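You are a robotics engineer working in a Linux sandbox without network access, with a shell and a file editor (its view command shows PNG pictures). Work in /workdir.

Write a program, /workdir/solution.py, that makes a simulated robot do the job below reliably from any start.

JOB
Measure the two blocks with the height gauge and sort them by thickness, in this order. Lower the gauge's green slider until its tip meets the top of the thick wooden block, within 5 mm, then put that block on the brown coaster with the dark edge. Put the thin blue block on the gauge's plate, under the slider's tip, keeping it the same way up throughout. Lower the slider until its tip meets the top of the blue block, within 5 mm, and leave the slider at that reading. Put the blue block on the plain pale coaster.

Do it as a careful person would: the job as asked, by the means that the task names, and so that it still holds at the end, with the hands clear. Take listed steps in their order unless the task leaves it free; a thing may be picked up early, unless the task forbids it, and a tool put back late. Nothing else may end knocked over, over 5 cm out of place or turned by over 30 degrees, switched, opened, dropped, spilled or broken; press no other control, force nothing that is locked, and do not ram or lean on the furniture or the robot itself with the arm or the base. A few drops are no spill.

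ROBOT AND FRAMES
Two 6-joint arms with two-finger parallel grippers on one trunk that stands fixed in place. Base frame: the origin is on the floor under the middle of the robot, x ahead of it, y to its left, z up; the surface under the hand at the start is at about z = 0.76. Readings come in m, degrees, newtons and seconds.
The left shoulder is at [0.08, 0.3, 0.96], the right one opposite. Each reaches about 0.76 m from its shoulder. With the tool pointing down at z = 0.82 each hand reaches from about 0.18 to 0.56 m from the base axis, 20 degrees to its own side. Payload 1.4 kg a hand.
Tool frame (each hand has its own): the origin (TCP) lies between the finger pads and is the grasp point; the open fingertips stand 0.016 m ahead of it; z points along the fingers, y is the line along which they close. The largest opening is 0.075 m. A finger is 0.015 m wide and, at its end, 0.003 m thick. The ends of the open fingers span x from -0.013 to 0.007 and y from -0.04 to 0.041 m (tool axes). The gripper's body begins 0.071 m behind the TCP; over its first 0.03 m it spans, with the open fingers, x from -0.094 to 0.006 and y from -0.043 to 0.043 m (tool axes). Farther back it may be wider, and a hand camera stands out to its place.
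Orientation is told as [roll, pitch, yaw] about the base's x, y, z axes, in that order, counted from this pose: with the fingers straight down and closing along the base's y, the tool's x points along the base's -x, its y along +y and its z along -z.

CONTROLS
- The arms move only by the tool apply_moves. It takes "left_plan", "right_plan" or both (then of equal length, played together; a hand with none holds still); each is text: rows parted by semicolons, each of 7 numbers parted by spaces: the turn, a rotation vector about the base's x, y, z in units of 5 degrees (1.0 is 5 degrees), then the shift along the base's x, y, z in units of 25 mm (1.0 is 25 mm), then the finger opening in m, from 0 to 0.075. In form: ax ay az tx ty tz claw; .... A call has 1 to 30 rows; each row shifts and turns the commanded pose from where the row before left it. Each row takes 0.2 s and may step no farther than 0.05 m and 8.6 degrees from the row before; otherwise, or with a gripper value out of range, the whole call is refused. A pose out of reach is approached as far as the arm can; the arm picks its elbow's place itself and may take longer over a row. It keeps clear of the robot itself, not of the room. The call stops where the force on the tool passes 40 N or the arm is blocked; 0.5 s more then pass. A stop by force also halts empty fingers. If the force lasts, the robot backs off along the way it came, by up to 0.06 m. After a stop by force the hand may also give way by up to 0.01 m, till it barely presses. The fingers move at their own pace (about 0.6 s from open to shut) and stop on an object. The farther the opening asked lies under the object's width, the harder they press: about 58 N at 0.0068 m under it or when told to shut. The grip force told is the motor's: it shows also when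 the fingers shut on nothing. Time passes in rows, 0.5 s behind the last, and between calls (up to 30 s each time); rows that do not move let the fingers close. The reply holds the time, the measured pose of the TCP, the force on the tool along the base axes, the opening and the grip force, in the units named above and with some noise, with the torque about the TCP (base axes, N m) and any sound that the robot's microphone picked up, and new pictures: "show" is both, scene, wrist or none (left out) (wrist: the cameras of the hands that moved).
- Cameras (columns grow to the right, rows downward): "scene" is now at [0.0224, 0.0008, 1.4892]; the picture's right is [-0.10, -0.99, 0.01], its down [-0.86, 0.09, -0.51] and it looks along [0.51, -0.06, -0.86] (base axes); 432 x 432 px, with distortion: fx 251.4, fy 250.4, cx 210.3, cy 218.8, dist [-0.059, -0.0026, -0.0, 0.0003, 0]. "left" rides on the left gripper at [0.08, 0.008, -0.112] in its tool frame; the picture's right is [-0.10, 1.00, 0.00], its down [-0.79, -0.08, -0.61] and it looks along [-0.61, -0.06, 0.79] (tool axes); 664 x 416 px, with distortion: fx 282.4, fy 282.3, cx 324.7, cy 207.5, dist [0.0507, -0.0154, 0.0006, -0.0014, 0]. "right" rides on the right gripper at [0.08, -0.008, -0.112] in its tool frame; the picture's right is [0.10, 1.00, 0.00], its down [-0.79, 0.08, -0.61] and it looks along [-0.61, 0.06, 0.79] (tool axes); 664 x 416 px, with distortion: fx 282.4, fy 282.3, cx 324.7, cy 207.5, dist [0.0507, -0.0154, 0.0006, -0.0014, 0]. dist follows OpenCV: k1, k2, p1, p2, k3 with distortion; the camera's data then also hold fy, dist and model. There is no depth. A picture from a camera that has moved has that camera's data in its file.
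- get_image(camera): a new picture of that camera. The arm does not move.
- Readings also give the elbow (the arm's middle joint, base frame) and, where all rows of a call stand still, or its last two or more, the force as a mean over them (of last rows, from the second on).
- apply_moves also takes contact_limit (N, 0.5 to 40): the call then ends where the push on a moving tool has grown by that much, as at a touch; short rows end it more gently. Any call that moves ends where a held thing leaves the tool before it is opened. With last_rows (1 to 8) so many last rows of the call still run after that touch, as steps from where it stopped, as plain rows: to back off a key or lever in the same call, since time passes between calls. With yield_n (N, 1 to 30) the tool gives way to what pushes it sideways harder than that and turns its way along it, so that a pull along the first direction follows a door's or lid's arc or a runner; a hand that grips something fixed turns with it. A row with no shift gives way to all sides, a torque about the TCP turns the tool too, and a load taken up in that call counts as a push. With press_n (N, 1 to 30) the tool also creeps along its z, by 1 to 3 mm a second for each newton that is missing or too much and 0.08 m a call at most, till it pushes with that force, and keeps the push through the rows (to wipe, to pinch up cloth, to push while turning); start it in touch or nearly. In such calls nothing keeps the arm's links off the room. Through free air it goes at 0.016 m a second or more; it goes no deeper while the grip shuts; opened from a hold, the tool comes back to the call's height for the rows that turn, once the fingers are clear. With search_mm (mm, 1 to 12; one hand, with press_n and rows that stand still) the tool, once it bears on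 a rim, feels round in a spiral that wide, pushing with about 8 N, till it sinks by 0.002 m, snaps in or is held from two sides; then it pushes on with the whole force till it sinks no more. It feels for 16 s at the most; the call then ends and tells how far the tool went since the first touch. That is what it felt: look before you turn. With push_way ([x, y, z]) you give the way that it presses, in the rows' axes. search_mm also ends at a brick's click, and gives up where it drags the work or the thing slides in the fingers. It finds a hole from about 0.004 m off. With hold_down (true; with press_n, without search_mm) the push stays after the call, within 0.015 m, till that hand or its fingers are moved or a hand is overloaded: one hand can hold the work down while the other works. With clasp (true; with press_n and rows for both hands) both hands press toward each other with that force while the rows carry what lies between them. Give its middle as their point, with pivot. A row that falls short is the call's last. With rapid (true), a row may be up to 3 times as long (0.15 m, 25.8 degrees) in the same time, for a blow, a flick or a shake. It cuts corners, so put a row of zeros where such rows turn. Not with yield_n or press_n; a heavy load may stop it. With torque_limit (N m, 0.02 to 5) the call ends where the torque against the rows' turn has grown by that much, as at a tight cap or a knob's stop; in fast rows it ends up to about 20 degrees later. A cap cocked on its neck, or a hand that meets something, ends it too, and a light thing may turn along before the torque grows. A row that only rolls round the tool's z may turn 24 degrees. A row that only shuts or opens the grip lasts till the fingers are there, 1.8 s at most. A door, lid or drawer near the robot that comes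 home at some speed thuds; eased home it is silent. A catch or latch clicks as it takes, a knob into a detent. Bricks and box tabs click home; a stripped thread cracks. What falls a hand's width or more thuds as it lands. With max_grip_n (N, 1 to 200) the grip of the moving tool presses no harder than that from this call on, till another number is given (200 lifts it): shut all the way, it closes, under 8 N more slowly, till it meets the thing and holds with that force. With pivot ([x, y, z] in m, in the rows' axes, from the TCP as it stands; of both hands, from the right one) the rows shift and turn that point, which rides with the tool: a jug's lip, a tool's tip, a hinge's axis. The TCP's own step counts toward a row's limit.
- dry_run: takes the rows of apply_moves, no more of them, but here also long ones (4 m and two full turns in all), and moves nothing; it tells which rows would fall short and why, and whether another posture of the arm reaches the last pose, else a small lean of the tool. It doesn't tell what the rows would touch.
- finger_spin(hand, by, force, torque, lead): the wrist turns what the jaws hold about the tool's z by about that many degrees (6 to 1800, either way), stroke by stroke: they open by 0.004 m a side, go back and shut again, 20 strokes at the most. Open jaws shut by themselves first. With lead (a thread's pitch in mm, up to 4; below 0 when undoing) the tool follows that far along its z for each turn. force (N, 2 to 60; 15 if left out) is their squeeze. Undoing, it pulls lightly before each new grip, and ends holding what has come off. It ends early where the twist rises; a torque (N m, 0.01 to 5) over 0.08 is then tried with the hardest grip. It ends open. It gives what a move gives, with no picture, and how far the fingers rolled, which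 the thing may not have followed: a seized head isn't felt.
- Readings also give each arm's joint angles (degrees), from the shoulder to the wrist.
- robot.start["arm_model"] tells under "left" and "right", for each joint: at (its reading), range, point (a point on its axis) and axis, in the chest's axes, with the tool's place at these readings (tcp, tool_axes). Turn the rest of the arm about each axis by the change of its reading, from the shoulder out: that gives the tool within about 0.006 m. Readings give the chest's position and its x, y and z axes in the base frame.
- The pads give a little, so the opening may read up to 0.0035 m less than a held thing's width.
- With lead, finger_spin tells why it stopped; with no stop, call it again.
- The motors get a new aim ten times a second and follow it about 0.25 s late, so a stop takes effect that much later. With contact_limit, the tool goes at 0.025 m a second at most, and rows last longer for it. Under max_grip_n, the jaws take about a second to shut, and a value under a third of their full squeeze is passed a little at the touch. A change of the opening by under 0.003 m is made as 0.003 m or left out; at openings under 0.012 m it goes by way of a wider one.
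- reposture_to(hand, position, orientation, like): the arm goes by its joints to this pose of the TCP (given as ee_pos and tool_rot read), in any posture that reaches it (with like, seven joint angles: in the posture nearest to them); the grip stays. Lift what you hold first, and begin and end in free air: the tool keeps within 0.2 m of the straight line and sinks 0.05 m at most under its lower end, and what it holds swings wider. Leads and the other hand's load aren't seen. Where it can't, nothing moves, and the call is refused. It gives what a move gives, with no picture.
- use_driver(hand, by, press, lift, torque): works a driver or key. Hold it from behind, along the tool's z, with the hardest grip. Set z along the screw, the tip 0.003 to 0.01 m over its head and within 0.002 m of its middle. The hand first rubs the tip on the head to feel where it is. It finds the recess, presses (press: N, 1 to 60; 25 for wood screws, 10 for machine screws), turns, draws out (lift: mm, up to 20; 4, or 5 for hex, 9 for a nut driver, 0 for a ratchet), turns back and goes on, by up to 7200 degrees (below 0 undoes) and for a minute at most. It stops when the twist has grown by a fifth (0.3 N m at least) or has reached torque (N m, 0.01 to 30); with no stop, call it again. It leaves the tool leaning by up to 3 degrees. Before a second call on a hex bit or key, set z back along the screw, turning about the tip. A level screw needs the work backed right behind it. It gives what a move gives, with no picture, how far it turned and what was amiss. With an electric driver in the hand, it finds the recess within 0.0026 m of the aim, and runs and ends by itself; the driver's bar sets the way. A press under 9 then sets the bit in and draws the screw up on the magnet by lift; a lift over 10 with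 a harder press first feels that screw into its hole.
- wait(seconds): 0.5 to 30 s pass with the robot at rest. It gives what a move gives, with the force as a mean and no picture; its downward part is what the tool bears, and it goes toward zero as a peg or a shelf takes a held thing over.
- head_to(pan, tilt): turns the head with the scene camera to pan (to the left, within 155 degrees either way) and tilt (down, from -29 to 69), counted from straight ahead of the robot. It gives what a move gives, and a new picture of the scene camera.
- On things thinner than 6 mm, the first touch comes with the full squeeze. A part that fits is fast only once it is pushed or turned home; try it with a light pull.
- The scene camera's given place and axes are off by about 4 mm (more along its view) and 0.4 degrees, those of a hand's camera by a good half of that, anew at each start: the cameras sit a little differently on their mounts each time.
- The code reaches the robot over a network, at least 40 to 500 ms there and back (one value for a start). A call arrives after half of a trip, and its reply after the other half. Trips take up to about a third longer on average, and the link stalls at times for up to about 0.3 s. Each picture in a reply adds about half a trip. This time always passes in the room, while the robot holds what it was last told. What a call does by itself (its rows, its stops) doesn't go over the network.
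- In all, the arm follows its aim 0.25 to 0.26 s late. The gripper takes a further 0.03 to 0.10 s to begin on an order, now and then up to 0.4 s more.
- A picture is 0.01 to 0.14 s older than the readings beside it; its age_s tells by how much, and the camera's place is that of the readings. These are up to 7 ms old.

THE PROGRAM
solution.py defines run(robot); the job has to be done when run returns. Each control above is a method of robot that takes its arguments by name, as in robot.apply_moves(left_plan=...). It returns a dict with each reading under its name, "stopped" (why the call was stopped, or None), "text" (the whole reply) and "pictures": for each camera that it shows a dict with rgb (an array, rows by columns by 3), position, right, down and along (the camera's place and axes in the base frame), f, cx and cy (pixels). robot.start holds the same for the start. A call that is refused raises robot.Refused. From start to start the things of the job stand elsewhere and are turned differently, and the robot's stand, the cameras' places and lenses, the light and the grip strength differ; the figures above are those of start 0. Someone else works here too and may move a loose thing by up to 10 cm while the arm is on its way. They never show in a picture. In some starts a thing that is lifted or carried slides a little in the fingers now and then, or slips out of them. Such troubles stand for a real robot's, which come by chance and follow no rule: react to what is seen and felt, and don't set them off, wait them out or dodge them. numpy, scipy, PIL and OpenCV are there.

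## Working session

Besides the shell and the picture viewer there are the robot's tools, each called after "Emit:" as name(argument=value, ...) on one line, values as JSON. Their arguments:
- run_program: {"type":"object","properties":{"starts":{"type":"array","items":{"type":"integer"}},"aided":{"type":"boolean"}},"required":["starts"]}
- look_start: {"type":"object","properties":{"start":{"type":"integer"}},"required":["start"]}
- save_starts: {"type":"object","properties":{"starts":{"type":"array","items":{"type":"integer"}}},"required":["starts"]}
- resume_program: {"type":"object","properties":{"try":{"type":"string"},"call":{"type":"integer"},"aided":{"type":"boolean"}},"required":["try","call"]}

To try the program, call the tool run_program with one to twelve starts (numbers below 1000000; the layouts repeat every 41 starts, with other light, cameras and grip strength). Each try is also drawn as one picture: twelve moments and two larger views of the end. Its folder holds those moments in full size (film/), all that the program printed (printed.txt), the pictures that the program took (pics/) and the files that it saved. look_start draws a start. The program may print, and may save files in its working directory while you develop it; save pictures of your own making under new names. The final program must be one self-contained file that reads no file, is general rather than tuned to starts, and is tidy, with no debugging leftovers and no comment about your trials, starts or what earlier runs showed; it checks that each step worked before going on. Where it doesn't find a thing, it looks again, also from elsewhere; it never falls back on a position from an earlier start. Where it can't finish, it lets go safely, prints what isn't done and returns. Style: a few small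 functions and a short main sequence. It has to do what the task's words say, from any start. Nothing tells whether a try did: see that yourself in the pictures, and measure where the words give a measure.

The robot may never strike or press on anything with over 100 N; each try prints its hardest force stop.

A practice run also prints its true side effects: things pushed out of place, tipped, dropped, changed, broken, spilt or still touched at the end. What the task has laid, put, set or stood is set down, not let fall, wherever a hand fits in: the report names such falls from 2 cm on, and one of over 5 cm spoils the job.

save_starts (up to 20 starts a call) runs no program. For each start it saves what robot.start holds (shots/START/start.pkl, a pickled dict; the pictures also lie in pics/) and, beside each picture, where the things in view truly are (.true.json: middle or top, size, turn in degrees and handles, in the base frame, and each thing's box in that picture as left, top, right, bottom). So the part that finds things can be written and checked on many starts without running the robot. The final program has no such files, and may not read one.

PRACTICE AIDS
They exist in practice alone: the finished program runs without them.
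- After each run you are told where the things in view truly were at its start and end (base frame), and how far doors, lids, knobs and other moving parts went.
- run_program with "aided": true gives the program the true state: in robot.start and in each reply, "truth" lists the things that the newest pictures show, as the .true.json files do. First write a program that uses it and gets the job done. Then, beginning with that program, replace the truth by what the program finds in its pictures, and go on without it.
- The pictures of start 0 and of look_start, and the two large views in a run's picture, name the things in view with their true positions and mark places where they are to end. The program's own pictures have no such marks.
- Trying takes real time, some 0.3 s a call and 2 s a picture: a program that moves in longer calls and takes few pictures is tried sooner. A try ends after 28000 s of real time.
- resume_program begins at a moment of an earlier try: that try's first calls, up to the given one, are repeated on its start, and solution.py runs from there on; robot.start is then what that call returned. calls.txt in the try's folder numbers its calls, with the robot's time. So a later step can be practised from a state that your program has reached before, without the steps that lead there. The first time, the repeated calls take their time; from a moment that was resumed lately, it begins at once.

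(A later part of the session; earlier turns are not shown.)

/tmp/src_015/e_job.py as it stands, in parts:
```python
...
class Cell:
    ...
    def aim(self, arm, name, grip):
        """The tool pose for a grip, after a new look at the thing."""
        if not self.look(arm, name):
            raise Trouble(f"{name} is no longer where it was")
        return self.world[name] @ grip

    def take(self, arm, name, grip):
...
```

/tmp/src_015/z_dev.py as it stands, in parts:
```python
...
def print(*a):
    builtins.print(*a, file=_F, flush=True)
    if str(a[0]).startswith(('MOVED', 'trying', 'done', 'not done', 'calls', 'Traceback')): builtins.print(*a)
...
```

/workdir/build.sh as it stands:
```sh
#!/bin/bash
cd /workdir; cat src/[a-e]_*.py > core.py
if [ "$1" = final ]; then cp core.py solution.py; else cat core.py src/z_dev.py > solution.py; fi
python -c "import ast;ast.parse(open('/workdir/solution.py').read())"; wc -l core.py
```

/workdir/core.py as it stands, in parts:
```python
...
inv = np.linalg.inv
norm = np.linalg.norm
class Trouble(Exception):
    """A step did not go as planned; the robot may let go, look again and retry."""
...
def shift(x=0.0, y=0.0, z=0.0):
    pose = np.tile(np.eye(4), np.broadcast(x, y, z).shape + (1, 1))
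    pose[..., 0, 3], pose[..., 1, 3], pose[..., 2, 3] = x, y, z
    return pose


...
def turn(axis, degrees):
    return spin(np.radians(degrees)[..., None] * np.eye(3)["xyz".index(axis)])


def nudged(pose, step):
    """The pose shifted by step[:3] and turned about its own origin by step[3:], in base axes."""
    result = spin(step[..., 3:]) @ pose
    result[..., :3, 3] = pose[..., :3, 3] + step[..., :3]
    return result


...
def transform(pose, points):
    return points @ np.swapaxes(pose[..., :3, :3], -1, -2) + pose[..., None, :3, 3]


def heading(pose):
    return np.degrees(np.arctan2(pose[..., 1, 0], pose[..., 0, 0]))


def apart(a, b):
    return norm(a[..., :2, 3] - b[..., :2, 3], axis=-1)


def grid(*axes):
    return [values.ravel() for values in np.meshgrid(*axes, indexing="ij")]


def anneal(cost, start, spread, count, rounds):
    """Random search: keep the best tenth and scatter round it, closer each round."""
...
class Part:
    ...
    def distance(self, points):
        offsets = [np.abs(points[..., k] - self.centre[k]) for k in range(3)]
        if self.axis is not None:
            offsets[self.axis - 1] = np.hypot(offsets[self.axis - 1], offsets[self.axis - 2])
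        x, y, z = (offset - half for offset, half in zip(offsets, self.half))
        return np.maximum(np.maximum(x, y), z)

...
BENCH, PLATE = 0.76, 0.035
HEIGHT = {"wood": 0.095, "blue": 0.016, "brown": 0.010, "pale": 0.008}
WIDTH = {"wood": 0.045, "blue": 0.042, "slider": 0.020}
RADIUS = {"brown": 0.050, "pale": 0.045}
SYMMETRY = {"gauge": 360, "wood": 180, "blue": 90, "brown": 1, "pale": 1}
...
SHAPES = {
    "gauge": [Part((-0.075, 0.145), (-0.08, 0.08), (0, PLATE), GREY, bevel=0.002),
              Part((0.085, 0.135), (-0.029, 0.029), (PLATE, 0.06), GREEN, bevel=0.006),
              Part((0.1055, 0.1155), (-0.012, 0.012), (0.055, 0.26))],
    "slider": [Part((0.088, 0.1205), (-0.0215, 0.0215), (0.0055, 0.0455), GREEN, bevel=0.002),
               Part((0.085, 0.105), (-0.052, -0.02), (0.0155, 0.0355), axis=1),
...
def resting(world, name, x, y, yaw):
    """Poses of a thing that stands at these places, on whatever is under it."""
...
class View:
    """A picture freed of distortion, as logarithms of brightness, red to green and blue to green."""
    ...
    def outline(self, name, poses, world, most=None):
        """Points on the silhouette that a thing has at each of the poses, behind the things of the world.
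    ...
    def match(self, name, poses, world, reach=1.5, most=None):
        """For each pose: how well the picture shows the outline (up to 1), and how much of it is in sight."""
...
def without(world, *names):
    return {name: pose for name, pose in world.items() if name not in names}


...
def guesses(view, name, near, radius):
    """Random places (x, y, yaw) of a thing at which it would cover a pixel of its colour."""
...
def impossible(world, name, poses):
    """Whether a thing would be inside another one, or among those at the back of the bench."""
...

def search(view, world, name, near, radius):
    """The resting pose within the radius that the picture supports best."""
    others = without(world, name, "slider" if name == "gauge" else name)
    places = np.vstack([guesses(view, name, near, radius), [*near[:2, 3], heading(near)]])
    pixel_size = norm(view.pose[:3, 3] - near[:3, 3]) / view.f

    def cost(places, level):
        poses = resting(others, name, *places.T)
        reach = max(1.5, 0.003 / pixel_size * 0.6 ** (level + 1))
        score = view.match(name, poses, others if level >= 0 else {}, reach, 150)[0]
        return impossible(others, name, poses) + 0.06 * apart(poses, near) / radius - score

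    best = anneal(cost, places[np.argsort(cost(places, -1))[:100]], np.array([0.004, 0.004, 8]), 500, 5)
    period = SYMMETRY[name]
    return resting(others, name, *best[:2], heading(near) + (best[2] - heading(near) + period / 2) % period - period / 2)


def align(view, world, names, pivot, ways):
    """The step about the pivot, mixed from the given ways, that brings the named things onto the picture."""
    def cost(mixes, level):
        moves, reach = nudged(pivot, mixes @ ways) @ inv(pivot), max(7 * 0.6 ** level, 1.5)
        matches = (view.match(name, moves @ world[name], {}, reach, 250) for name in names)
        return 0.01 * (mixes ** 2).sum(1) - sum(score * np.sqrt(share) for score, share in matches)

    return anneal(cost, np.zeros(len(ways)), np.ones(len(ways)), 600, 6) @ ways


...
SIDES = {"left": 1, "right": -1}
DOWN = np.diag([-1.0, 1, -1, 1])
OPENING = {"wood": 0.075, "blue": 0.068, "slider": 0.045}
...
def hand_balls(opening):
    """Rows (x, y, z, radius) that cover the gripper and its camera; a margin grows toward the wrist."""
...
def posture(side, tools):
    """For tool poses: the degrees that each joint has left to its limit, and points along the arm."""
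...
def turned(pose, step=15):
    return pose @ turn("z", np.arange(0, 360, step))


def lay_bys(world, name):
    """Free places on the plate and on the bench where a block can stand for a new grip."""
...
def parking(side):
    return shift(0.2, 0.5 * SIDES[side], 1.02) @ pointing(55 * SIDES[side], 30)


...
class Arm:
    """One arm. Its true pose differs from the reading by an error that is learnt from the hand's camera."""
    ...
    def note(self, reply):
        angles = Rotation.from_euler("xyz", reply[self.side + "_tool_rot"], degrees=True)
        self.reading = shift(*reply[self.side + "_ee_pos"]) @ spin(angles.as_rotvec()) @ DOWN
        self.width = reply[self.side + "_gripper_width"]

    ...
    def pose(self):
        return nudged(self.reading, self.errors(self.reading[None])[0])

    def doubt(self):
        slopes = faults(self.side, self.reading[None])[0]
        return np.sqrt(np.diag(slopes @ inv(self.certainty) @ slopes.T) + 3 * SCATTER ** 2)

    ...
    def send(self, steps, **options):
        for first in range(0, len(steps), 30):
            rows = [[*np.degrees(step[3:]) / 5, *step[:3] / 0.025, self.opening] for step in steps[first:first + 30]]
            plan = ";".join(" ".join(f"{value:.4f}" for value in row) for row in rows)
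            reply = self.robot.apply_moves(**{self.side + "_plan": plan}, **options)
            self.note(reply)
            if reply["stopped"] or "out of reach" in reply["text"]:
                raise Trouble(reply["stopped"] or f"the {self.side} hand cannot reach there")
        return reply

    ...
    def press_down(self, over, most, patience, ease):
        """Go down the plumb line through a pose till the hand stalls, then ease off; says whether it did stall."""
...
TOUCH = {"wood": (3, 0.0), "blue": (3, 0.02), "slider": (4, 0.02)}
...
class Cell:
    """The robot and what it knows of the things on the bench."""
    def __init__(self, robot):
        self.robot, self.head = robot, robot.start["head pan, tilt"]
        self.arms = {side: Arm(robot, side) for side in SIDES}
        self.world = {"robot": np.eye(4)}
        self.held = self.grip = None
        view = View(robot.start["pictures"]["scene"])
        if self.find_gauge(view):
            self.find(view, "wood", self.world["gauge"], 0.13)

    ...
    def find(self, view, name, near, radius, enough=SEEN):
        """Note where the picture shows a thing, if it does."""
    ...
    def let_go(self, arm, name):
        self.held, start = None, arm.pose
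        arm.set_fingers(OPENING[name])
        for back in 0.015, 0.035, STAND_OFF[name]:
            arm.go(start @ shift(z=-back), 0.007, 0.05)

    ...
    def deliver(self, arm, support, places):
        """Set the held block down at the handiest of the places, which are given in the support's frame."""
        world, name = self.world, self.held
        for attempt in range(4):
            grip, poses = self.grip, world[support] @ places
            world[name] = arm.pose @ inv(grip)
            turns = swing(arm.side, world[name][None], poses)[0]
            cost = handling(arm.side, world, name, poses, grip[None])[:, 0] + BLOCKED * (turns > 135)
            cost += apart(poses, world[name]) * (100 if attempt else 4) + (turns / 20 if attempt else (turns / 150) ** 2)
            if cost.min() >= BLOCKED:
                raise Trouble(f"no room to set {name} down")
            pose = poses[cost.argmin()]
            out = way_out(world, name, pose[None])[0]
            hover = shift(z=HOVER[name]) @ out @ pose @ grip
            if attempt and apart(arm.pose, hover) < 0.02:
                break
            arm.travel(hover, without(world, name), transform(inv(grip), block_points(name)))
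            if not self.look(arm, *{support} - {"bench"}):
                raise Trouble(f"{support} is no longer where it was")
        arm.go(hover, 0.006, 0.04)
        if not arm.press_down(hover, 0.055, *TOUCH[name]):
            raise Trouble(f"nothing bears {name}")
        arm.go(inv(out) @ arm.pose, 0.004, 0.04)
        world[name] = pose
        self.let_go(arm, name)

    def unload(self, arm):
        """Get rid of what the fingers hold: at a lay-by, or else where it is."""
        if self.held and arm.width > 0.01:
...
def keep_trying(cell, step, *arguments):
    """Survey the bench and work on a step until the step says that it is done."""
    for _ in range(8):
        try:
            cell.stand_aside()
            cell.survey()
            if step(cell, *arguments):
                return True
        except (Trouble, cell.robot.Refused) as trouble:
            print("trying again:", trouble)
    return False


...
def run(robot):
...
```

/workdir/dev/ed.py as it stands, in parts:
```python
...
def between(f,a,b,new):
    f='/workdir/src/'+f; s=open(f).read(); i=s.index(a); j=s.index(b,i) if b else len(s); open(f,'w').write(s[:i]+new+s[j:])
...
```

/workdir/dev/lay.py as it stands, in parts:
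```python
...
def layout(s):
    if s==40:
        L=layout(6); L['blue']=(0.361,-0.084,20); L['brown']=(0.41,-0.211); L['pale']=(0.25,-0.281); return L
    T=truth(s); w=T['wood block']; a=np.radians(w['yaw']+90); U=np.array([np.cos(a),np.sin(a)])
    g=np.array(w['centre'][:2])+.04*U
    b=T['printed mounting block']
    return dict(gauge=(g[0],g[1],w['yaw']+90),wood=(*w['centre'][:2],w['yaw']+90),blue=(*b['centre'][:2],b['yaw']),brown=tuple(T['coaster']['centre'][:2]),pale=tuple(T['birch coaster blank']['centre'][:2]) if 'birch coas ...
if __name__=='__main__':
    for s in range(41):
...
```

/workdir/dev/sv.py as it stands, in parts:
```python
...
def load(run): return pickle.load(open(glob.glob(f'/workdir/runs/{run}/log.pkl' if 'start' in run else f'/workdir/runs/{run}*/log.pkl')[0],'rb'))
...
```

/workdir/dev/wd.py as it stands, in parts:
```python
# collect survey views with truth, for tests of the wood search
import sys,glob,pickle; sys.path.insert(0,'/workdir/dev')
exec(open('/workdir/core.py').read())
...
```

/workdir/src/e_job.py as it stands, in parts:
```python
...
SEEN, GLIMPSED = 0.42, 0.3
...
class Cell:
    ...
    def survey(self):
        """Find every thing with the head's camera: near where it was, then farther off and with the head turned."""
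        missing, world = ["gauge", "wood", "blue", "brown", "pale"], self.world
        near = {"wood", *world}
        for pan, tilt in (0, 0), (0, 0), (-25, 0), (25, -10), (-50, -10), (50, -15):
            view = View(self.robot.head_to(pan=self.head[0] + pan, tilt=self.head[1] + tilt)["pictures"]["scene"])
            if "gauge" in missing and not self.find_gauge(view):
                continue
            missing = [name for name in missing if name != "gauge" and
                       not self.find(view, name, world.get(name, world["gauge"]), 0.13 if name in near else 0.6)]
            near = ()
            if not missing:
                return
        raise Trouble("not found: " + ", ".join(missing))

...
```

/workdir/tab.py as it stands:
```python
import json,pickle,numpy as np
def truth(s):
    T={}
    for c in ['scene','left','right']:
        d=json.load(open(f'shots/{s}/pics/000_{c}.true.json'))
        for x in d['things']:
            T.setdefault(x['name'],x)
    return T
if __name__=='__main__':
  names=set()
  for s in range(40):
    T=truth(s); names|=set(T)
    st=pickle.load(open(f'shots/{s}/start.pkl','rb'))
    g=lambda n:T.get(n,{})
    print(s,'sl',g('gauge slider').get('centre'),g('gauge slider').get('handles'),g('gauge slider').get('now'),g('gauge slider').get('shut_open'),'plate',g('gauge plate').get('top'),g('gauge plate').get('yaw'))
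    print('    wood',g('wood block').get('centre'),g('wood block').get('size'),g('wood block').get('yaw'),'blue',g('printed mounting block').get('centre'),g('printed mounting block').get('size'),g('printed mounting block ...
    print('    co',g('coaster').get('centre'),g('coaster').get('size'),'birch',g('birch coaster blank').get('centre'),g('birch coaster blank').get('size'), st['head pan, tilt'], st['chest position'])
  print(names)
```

```bash
cd /workdir; cat > /tmp/t.py <<'EOF'
import sys,pickle,copy; exec(open('/workdir/core.py').read())
D=pickle.load(open('/tmp/woods.pkl','rb'))[int(sys.argv[1])::2]
def unexplained(view,world):
    view=copy.copy(view); mask=np.ones_like(view.usable)
    for n in set(world)&{'gauge','brown','pale','blue'}:
        line=view.outline(n,world[n][None],{})
        for p in np.rint(line.pixel).astype(int): cv2.circle(mask,(int(p[0]),int(p[1])),2,0,-1)
    view.usable=view.usable*mask; return view
for d in D:
    if d['run'].startswith('010_start14'): continue
    v=View(d['pic']); W=dict(d['world']); t=d['truth']['wood']; off=(W['blue'][:2,3]-d['truth']['blue'][:2]) if 0 else 0
    T=shift(*t[:3])@turn('z',t[3]); O=without(W,'wood'); o='%-12s %-10s %s'%(d['run'],d['tag'],'plate' if t[2]>.79 else 'coast')
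    for vv in v,unexplained(v,O):
        x,y,a=grid(np.arange(-.05,.051,.004),np.arange(-.05,.051,.004),np.arange(-90,90,6))
        P=resting(O,'wood',t[0]+x,t[1]+y,t[3]+a); s=np.concatenate([vv.match('wood',P[i:i+3000],O,1.5,150)[0] for i in range(0,len(P),3000)])-impossible(O,'wood',P)
        near=(np.hypot(x,y)<.013)&(abs(a)<10); far=(np.hypot(x,y)>.02)|(abs(a)>20)
        o+=' | true %.2f false %.2f d %5.2f'%(s[near].max(),s[far].max(),s[near].max()-s[far].max())
    print(o,flush=True)
EOF
(python /tmp/t.py 0 > /tmp/a.txt & python /tmp/t.py 1 > /tmp/b.txt; wait); cat /tmp/a.txt /tmp/b.txt | sort -k11,11n | head -32; cat /tmp/a.txt /tmp/b.txt | sort -k18,18n | head -8;  cat /tmp/a.txt /tmp/b.txt | sort -k7,7n | head -8
```

```text
Still running in the background as job /tmp/bash_jobs.1000/12d9a2f7b962 (pid 5940).
```

```bash
cd /workdir; cat /tmp/a.txt /tmp/b.txt | wc -l; cat /tmp/a.txt /tmp/b.txt | sort -k11,11n | head -24; cat > dev/fake.py <<'EOF'
"""Runs the job's logic on a kinematic fake robot with noisy, truth-based perception and a random disturbance."""
import sys,time,pickle; sys.path.insert(0,'/workdir/dev')
from lay import layout
exec(open('/workdir/core.py').read())
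def true_world(s):
    L=layout(s); g=shift(*L['gauge'][:2],BENCH)@turn('z',L['gauge'][2])@shift(-.035)
    W={'robot':np.eye(4),'gauge':g,'bench':g,'slider':g@shift(z=.1435)}
    for n in('brown','pale'): W[n]=shift(*L[n],BENCH)
    W['blue']=shift(*L['blue'][:2],BENCH)@turn('z',L['blue'][2]); W['wood']=g@shift(-.005,0,PLATE)@turn('z',90)
    return W
class Fake:
    class Refused(Exception): pass
    def __init__(s,layout,seed,mode):
        s.r=np.random.default_rng(seed); s.T=true_world(layout); s.cmd={k:parking(k) for k in SIDES}; s.act=dict(s.cmd); s.w={k:.075 for k in SIDES}
        s.held=None; s.log=[]; s.n=0; s.moved=mode=='none'; s.mode=mode; s.worst=(1,''); s.picks=0; s.start=s.reply(); s.start['head pan, tilt']=(0,0); s.bias=shift(*s.r.normal(size=2)*.004)
        s.T={n:p if n=='robot' else s.bias@p for n,p in s.T.items()}
    def reply(s):
        r={'stopped':None,'text':''}
        for k in SIDES:
            r[k+'_ee_pos']=s.act[k][:3,3]; r[k+'_tool_rot']=Rotation.from_matrix((s.act[k]@DOWN)[:3,:3]).as_euler('xyz',degrees=True); r[k+'_gripper_width']=s.w[k]
        return r
    def disturb(s,n):
        T=s.T; r={'wood':.056,'blue':.03,'brown':.05,'pale':.045}
        for _ in range(300):
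            d=s.r.normal(size=2); d*=s.r.uniform(.05,.1)/norm(d); p=resting(without(T,n),n,*(T[n][:2,3]+d),heading(T[n])); l=(inv(T['gauge'])@p)[:3,3]
            if l[0]<-.11+r[n] or l[0]>.18-r[n] or any(apart(p,T[k])<r[k]+r[n] for k in r if k!=n): continue
            if max(abs(l[0]-.035)-.11,abs(l[1])-.08)<r[n] or p[0,3]<.19: continue
            T[n]=p; s.log.append('moved %s to %.0f %.0f'%(n,*l[:2]*1000)); break
        s.moved=True
    def apply_moves(s,left_plan=None,right_plan=None,**kw):
        k='left' if left_plan else 'right'; rows=np.array([x.split() for x in (left_plan or right_plan).split(';')],float); s.n+=1; T=s.T; text=''
        for i,row in enumerate(rows):
            step=np.r_[row[3:6]*.025,np.radians(row[:3]*5)]; s.cmd[k]=nudged(s.cmd[k],step); a=s.cmd[k]
            if i==len(rows)-1 and step.any(): a=nudged(a,s.r.normal(size=6)*np.repeat([.001,.004],3))
            elif not step.any(): a=s.act[k]
            if s.held and s.held[0]==k:
                n,g=s.held[1:]; p=a@inv(g)
                if n=='slider':
                    floor=max([BENCH+PLATE]+[T[b][2,3]+HEIGHT[b] for b in('wood','blue') if apart(T[b],T['gauge'])<.03]); z=np.clip(p[2,3],floor,BENCH+.145); T[n]=T['gauge']@shift(z=z-BENCH)
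                else:
                    q=resting(without(T,n),n,p[0,3],p[1,3],heading(p)); z=max(p[2,3],q[2,3]); T[n]=shift(z=z-q[2,3])@q
                a=shift(z=z-p[2,3])@a
            if posture(k,a[None])[0].min()<-8: s.log.append('LIMIT %s j%d'%(k,posture(k,a[None])[0].argmin())); s.cmd[k]=s.act[k]; text='out of reach'; break
            s.act[k]=a
            if step.any():
                b=hand_balls(s.w[k]); pts=transform(a,b[:,:3])
                for n,p in T.items():
                    if s.held and n==s.held[1]: continue
                    for j,part in enumerate(SHAPES[n]):
                        gp=part.distance(transform(inv(p),pts))-b[:,3]*(b[:,3]>.006)
                        if j<1+(n in RADIUS) and n in('bench','gauge','brown','pale'): gp=gp+.006*(norm(b[:,:3],axis=1)<.05)
                        if n in WIDTH: gp=gp+.004*(norm(b[:,:3],axis=1)<.05)
                        s.worst=min(s.worst,(gp.min(),'%s%d@%d'%(n,j,s.n)))
            if not s.moved and s.w[k]==OPENING['blue'] and apart(a,T['blue'])<.15 and s.mode=='blue': s.disturb('blue')
            if not s.moved and s.mode!='blue' and s.held and s.held[1]==('wood' if s.mode=='brown' else 'blue') and apart(a,T[s.mode])<.15 and (s.mode=='brown' or T['slider'][2,3]<.82): s.disturb(s.mode)
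        o=rows[-1,6]
        if o==0 and not s.held and s.w[k]>0:
            s.w[k]=0
            for n,c in('blue',(0,0,.012)),('wood',(0,0,.06)),('slider',(.095,-.045,.0255)),('slider',(.04,0,.025)):
                if norm((T[n]@shift(*c))[:3,3]-s.act[k][:3,3])<(.04 if n=='wood' else .032):
                    g=inv(T[n])@s.act[k]
                    if n!='slider': g=nudged(g,np.radians([0,0,0,0,0,-((heading(g@turn('z',90))+45)%90-45)]))
                    s.held=(k,n,g); s.w[k]=WIDTH[n]; s.picks+=1; break
        elif o>0:
            if s.held and s.held[0]==k:
                n=s.held[1]; s.held=None
                if n!='slider':
                    p=shift(*(s.act[k][:2,2]*s.r.uniform(0,.008)))@T[n]; q=resting(without(T,n),n,p[0,3],p[1,3],heading(p))
                    if p[2,3]-q[2,3]>.005: s.log.append('DROP '+n)
                    T[n]=q
            s.w[k]=o
        return dict(s.reply(),text=text)
def noisy(cell,names,size):
    r=cell.robot
    for n in names:
        p=r.T[n]
        if n in('wood','blue') and n in cell.world: p=p@turn('z',SYMMETRY[n]*round(((heading(cell.world[n])-heading(p)))/SYMMETRY[n]))
        cell.world[n]=p if n in('gauge','bench','slider') else shift(*r.r.normal(size=2)*size)@p@turn('z',r.r.normal()*1.5)
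def init(c,robot): c.robot=robot; c.arms={s:Arm(robot,s) for s in SIDES}; c.world={'robot':np.eye(4)}; c.held=c.grip=None
def look(c,arm,*w):
    arm.evidence[0]=1e-9; noisy(c,without(c.robot.T,'robot',c.held),.001)
    if c.held: c.world[c.held]=arm.pose@inv(c.grip)
    return True
Cell.__init__=init; Cell.look=look; Cell.survey=lambda c: noisy(c,without(c.robot.T,'robot'),.0015)
import builtins
if __name__=='__main__':
    mode=sys.argv[1]
    for a in sys.argv[2:]:
        s,seed=(map(int,a.split(':'))) if ':' in a else (int(a),int(time.time()*10)%100000)
        rng=np.random.default_rng(seed); R=Fake(s,seed,mode); print=lambda *x:R.log.append(' '.join(map(str,x)).replace('trying again:','!')); t=time.time()
        run(R); T=R.T; ok=apart(T['wood'],T['brown'])<.02 and apart(T['blue'],T['pale'])<.02 and abs(T['slider'][2,3]-.811)<.002
        builtins.print('%s %d:%d picks %d gap %.0f %s %.0fs | %s'%('ok  ' if ok else 'FAIL',s,seed,R.picks,R.worst[0]*1000,R.worst[1],time.time()-t,'; '.join(R.log)),flush=True)
EOF
```

```text
57
012_start15  61 survey  coast | true 0.56 false 0.59 d -0.02 | true 0.47 false 0.51 d -0.03
011_start11  63 survey  coast | true 0.60 false 0.57 d  0.02 | true 0.52 false 0.45 d  0.07
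014_start26  67 survey  coast | true 0.63 false 0.60 d  0.03 | true 0.54 false 0.55 d -0.01
012_start18  237 survey coast | true 0.63 false 0.59 d  0.04 | true 0.54 false 0.54 d -0.01
014_start25  68 survey  coast | true 0.58 false 0.54 d  0.04 | true 0.49 false 0.44 d  0.05
012_start13  123 survey coast | true 0.58 false 0.53 d  0.05 | true 0.41 false 0.37 d  0.03
014_start22  69 survey  coast | true 0.62 false 0.57 d  0.05 | true 0.53 false 0.50 d  0.03
010_start9   213 survey coast | true 0.56 false 0.50 d  0.06 | true 0.42 false 0.40 d  0.02
012_start18  64 survey  coast | true 0.64 false 0.57 d  0.06 | true 0.53 false 0.52 d  0.01
012_start23  62 survey  coast | true 0.62 false 0.57 d  0.06 | true 0.49 false 0.48 d  0.01
011_start1   58 survey  coast | true 0.62 false 0.55 d  0.07 | true 0.54 false 0.42 d  0.12
011_start14  61 survey  coast | true 0.68 false 0.60 d  0.07 | true 0.64 false 0.58 d  0.06
012_start13  65 survey  coast | true 0.61 false 0.54 d  0.07 | true 0.46 false 0.38 d  0.07
011_start2   58 survey  coast | true 0.65 false 0.58 d  0.08 | true 0.55 false 0.44 d  0.11
012_start23  182 survey coast | true 0.64 false 0.55 d  0.08 | true 0.49 false 0.41 d  0.08
010_start22  72 survey  coast | true 0.67 false 0.57 d  0.09 | true 0.55 false 0.43 d  0.12
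011_start12  56 survey  coast | true 0.63 false 0.54 d  0.09 | true 0.53 false 0.42 d  0.11
012_start21  63 survey  coast | true 0.63 false 0.55 d  0.09 | true 0.56 false 0.46 d  0.09
012_start23  118 survey coast | true 0.64 false 0.54 d  0.09 | true 0.44 false 0.41 d  0.04
010_start4   68 survey  coast | true 0.68 false 0.57 d  0.11 | true 0.53 false 0.44 d  0.09
011_start17  57 survey  coast | true 0.63 false 0.52 d  0.11 | true 0.53 false 0.46 d  0.07
012_start18  175 survey coast | true 0.63 false 0.52 d  0.11 | true 0.55 false 0.44 d  0.10
012_start20  67 survey  coast | true 0.66 false 0.55 d  0.11 | true 0.64 false 0.52 d  0.12
014_start24  68 survey  coast | true 0.63 false 0.53 d  0.11 | true 0.57 false 0.44 d  0.13
```

```bash
kill -- -$(cat /tmp/bash_jobs.1000/12d9a2f7b962/pid); cd /workdir; cat > /tmp/e.py <<'EOF'
import sys; sys.path.insert(0,'/workdir/dev'); from ed import *
between(B,'def search(view','def align(','''def search(view, world, name, near, radius):
    """The resting pose within the radius that the picture supports best; a known pose has the benefit of the doubt."""
    others, period = without(world, name, "slider" if name == "gauge" else name), SYMMETRY[name]
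    start, spread = np.r_[near[:2, 3], heading(near)], np.array([0.004, 0.004, 8])
    places = np.vstack([guesses(view, name, near, radius), start + rng.normal(size=(200, 3)) * spread])
    pixel_size = norm(view.pose[:3, 3] - near[:3, 3]) / view.f
    twist = lambda yaw: (yaw - start[2] + period / 2) % period - period / 2

    def cost(places, level):
        poses = resting(others, name, *places.T)
        reach = max(1.5, 0.003 / pixel_size * 0.6 ** (level + 1))
        score = view.match(name, poses, others if level >= 0 else {}, reach, 150)[0]
        score += 0.2 * (name in world) * np.exp(-(apart(poses, near) / 0.025) ** 2 - (twist(places[:, 2]) / 20) ** 2)
        return impossible(others, name, poses) + 0.06 * apart(poses, near) / radius - score

    x, y, yaw = anneal(cost, places[np.argsort(cost(places, -1))[:100]], spread, 500, 5)
    return resting(others, name, x, y, start[2] + twist(yaw))


''')
sub(J,'''        self.let_go(arm, name)

    def unload''','''        self.let_go(arm, name)
        self.look(arm, name)

    def unload''')
EOF
python /tmp/e.py; ./build.sh; cat > dev/wf.py <<'EOF'
import sys,pickle,copy; exec(open('/workdir/core.py').read())
D=pickle.load(open('/tmp/woods.pkl','rb'))[int(sys.argv[1])::2]; r=np.random.default_rng(5)
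c=Cell.__new__(Cell)
for d in D:
    if d['run'].startswith('010_start14'): continue
    v=View(d['pic']); t=d['truth']['wood']; T=shift(*t[:3])@turn('z',t[3]); o='%-12s %-10s %s'%(d['run'],d['tag'],'plate' if t[2]>.79 else 'coast'); worst=0
    for k in range(3):
        c.world=dict(d['world']); a=r.uniform(0,7); c.world['wood']=shift(.008*np.cos(a),.008*np.sin(a))@T@turn('z',r.normal()*3)
        if k==2: c.world['wood']=shift(.05*np.cos(a),.05*np.sin(a))@T@turn('z',r.normal()*30)
        ok=c.find(v,'wood',c.world['wood'],.13); W=c.world; e=apart(W['wood'],T)*1000; y=(heading(W['wood'])-t[3]+90)%180-90
        o+=' | %d s %.2f e %2.0f y %3.0f'%(ok,v.match('wood',W['wood'][None],W)[0][0],e,y)
    print(o,flush=True)
EOF
(python dev/wf.py 0 > /tmp/a.txt & python dev/wf.py 1 > /tmp/b.txt; wait); cat /tmp/a.txt /tmp/b.txt > /tmp/c.txt; wc -l /tmp/c.txt; echo lowest; sort -k8,8n /tmp/c.txt | head -6; echo bad; awk '$10>11||$12>7||$12<-7||$18>11||$20>7||$20<-7' /tmp/c.txt; echo moved;  awk '$26>14||$28>10||$28<-10' /tmp/c.txt
```

```text
1029 core.py
96 /tmp/c.txt
lowest
015_start31  64 survey  coast | 1 s 0.45 e  7 y   1 | 1 s 0.48 e  9 y  -1 | 1 s 0.50 e 25 y -33
016_start8   64 survey  coast | 1 s 0.47 e  4 y   2 | 1 s 0.48 e  4 y   2 | 1 s 0.48 e 20 y  38
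015_start31  97 survey  coast | 1 s 0.54 e  3 y   1 | 1 s 0.54 e  3 y   0 | 1 s 0.54 e  3 y   0
010_start9   213 survey coast | 1 s 0.57 e 10 y   2 | 1 s 0.57 e 10 y   3 | 1 s 0.57 e 10 y   2
011_start11  63 survey  coast | 1 s 0.58 e  3 y  -1 | 1 s 0.58 e  3 y  -1 | 1 s 0.47 e 53 y -15
012_start15  61 survey  coast | 1 s 0.58 e  9 y   1 | 1 s 0.58 e  9 y   2 | 1 s 0.58 e  9 y   1
bad
012_start23  3 survey   plate | 1 s 0.73 e 12 y  -0 | 1 s 0.73 e 12 y  -0 | 1 s 0.74 e 13 y   0
012_start23  118 survey coast | 1 s 0.64 e 12 y   1 | 1 s 0.64 e 11 y  -1 | 1 s 0.65 e 12 y   1
016_start55  3 survey   plate | 1 s 0.77 e 12 y   0 | 1 s 0.77 e 11 y  -0 | 1 s 0.76 e 12 y   0
011_start17  3 survey   plate | 1 s 0.74 e 12 y   2 | 1 s 0.74 e 12 y   1 | 1 s 0.74 e 12 y   2
012_start18  64 survey  coast | 1 s 0.63 e 11 y   1 | 1 s 0.64 e 12 y  -2 | 1 s 0.47 e 53 y -24
moved
011_start11  63 survey  coast | 1 s 0.58 e  3 y  -1 | 1 s 0.58 e  3 y  -1 | 1 s 0.47 e 53 y -15
012_start18  64 survey  coast | 1 s 0.63 e 11 y   1 | 1 s 0.64 e 12 y  -2 | 1 s 0.47 e 53 y -24
015_start27  73 survey  coast | 1 s 0.66 e  6 y  -2 | 1 s 0.66 e  6 y  -2 | 1 s 0.48 e 43 y -42
015_start28  67 survey  coast | 1 s 0.69 e  7 y  -2 | 1 s 0.70 e  6 y  -2 | 0 s 0.39 e 50 y  14
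015_start29  69 survey  coast | 1 s 0.66 e  5 y  -2 | 1 s 0.65 e  5 y  -0 | 1 s 0.50 e 49 y   1
015_start31  64 survey  coast | 1 s 0.45 e  7 y   1 | 1 s 0.48 e  9 y  -1 | 1 s 0.50 e 25 y -33
016_start8   64 survey  coast | 1 s 0.47 e  4 y   2 | 1 s 0.48 e  4 y   2 | 1 s 0.48 e 20 y  38
```

```bash
cd /workdir; cat > /tmp/e.py <<'EOF'
import sys; sys.path.insert(0,'/workdir/dev'); from ed import *
sub(B,"score += 0.2 * (name in world)","score += 0.15 * (name in world)")
sub(J,'''        self.look(arm, name)

    def unload''','''        if not self.look(arm, name):
            raise Trouble(f"{name} is not seen where it was set down")

    def unload''')
sub(J,'''        near = {"wood", *world}
''','''        near = dict.fromkeys(["wood", *world], (0.13, GLIMPSED))
''')
sub(J,'''0.13 if name in near else 0.6)]
            near = ()
''','''*near.get(name, (0.6, SEEN)))]
            near = {}
''')
EOF
python /tmp/e.py; ./build.sh; sed -n '/def unload/,/def move_slider/p' src/e_job.py; (timeout 560 python dev/fake.py blue 38 38 38 38 8 8 8 0 0 4 4 5 > /tmp/a.txt 2>&1 & timeout 560 python dev/fake.py blue 35 35 36 36 20 20 9 9 31 31 6 6 > /tmp/b.txt 2>&1; wait); cat /tmp/a.txt /tmp/b.txt | cut -c1-330
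```

```text
1030 core.py
    def unload(self, arm):
        """Get rid of what the fingers hold: at a lay-by, or else where it is."""
        if self.held and arm.width > 0.01:
            try:
                places = np.concatenate([turned(pose) for pose in lay_bys(self.world, self.held)])
                return self.deliver(arm, "bench", inv(self.world["bench"]) @ places)
            except Trouble:
                arm.press_down(arm.pose, 0.1, *TOUCH[self.held])
        self.let_go(arm, self.held or "blue")

    def move_slider(self, arm, grip, height):
ok   38:56488 picks 5 gap 4 slider2@61 20s | moved blue to -59 -210; ! blue is no longer where it was; DROP blue; DROP blue; done
ok   38:56686 picks 5 gap 4 gauge1@92 24s | moved blue to 38 -122; ! blue is no longer where it was; done
ok   38:56930 picks 5 gap 4 slider3@32 23s | moved blue to -75 -137; ! blue is no longer where it was; DROP blue; done
ok   38:57164 picks 5 gap 5 slider3@110 23s | moved blue to -70 -165; ! blue is no longer where it was; DROP blue; DROP blue; done
ok   8:57398 picks 5 gap 4 slider3@63 22s | moved blue to -13 -193; ! blue is no longer where it was; DROP blue; DROP blue; done
ok   8:57615 picks 5 gap 4 robot0@112 23s | moved blue to -31 -215; ! blue is no longer where it was; DROP blue; done
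ok   8:57849 picks 5 gap 7 gauge1@86 23s | moved blue to -62 -168; ! blue is no longer where it was; DROP blue; DROP blue; done
ok   0:58074 picks 5 gap 7 slider3@67 32s | moved blue to -41 -226; ! blue is no longer where it was; DROP blue; DROP blue; done
ok   0:58395 picks 5 gap 3 slider3@72 22s | moved blue to -66 -211; ! blue is no longer where it was; DROP blue; done
ok   4:58611 picks 6 gap 1 wood0@64 28s | moved blue to 34 -230; ! blue is no longer where it was; DROP blue; ! no room to grip blue; DROP blue; DROP blue; done
ok   4:58889 picks 5 gap 6 slider3@115 21s | moved blue to -75 -123; ! blue is no longer where it was; DROP blue; done
ok   5:59103 picks 5 gap 5 slider3@33 25s | moved blue to -48 -176; ! blue is no longer where it was; done
ok   35:56488 picks 6 gap 3 bench0@45 24s | moved blue to 20 -124; ! blue is no longer where it was; DROP blue; done
ok   35:56726 picks 7 gap -1 bench0@48 29s | moved blue to -31 -290; ! blue is no longer where it was; DROP blue; DROP blue; done
ok   36:57019 picks 5 gap 3 gauge0@97 24s | moved blue to 19 -121; ! blue is no longer where it was; done
ok   36:57256 picks 6 gap 2 gauge0@94 26s | moved blue to 1 -158; ! blue is no longer where it was; DROP blue; done
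ok   20:57520 picks 5 gap 3 bench0@47 24s | moved blue to -4 -199; ! blue is no longer where it was; done
ok   20:57765 picks 5 gap 2 gauge1@94 19s | moved blue to -55 -204; ! blue is no longer where it was; DROP blue; done
ok   9:57958 picks 5 gap 1 bench0@47 20s | moved blue to 36 -301; ! blue is no longer where it was; DROP blue; DROP blue; done
ok   9:58157 picks 5 gap -0 bench0@45 16s | moved blue to 66 -291; ! blue is no longer where it was; DROP blue; done
ok   31:58320 picks 5 gap -1 wood0@123 19s | moved blue to -65 -171; ! blue is no longer where it was; DROP blue; done
ok   31:58511 picks 5 gap 3 robot0@120 19s | moved blue to 34 -140; ! blue is no longer where it was; DROP blue; DROP blue; done
ok   6:58700 picks 5 gap 5 slider3@31 22s | moved blue to 3 -193; ! blue is no longer where it was; DROP blue; done
ok   6:58919 picks 5 gap 6 slider3@34 27s | moved blue to -33 -221; ! blue is no longer where it was; DROP blue; DROP blue; done
```

```bash
cd /workdir; cat > /tmp/e.py <<'EOF'
import sys; sys.path.insert(0,'/workdir/dev'); from ed import *
between(J,'''        if self.held and arm.width > 0.01:
            try:''','''    def move_slider''','''        if self.held and arm.width > 0.01:
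            places = np.concatenate([turned(pose) for pose in lay_bys(self.world, self.held)])
            with suppress(Trouble):
                return self.deliver(arm, "bench", inv(self.world["bench"]) @ places)
        if self.held and arm.width > 0.01:
            arm.press_down(arm.pose, 0.1, *TOUCH[self.held])
        if arm.opening == 0:
            self.let_go(arm, self.held or "blue")

''')
EOF
python /tmp/e.py; ./build.sh
python - <<'EOF'
s=open('/workdir/dev/fake.py').read()
s=s.replace("step=np.r_[row[3:6]*.025,np.radians(row[:3]*5)]; s.cmd[k]","step=np.r_[row[3:6]*.025,np.radians(row[:3]*5)]\n            if s.held and s.cmd[k][2,3]<s.act[k][2,3]-.003 and step[2]>0 and not step[:2].any(): step[2]=min(step[2],max(s.act[k][2,3]-s.cmd[k][2,3]-.004,0))\n            s.cmd[k]")
open('/workdir/dev/fake.py','w').write(s)
EOF
nohup sh -c 'python dev/fake.py blue $(seq 0 40) $(seq 0 40) > /tmp/f1.txt 2>&1' >/dev/null 2>&1 &
```

```text
1031 core.py
```

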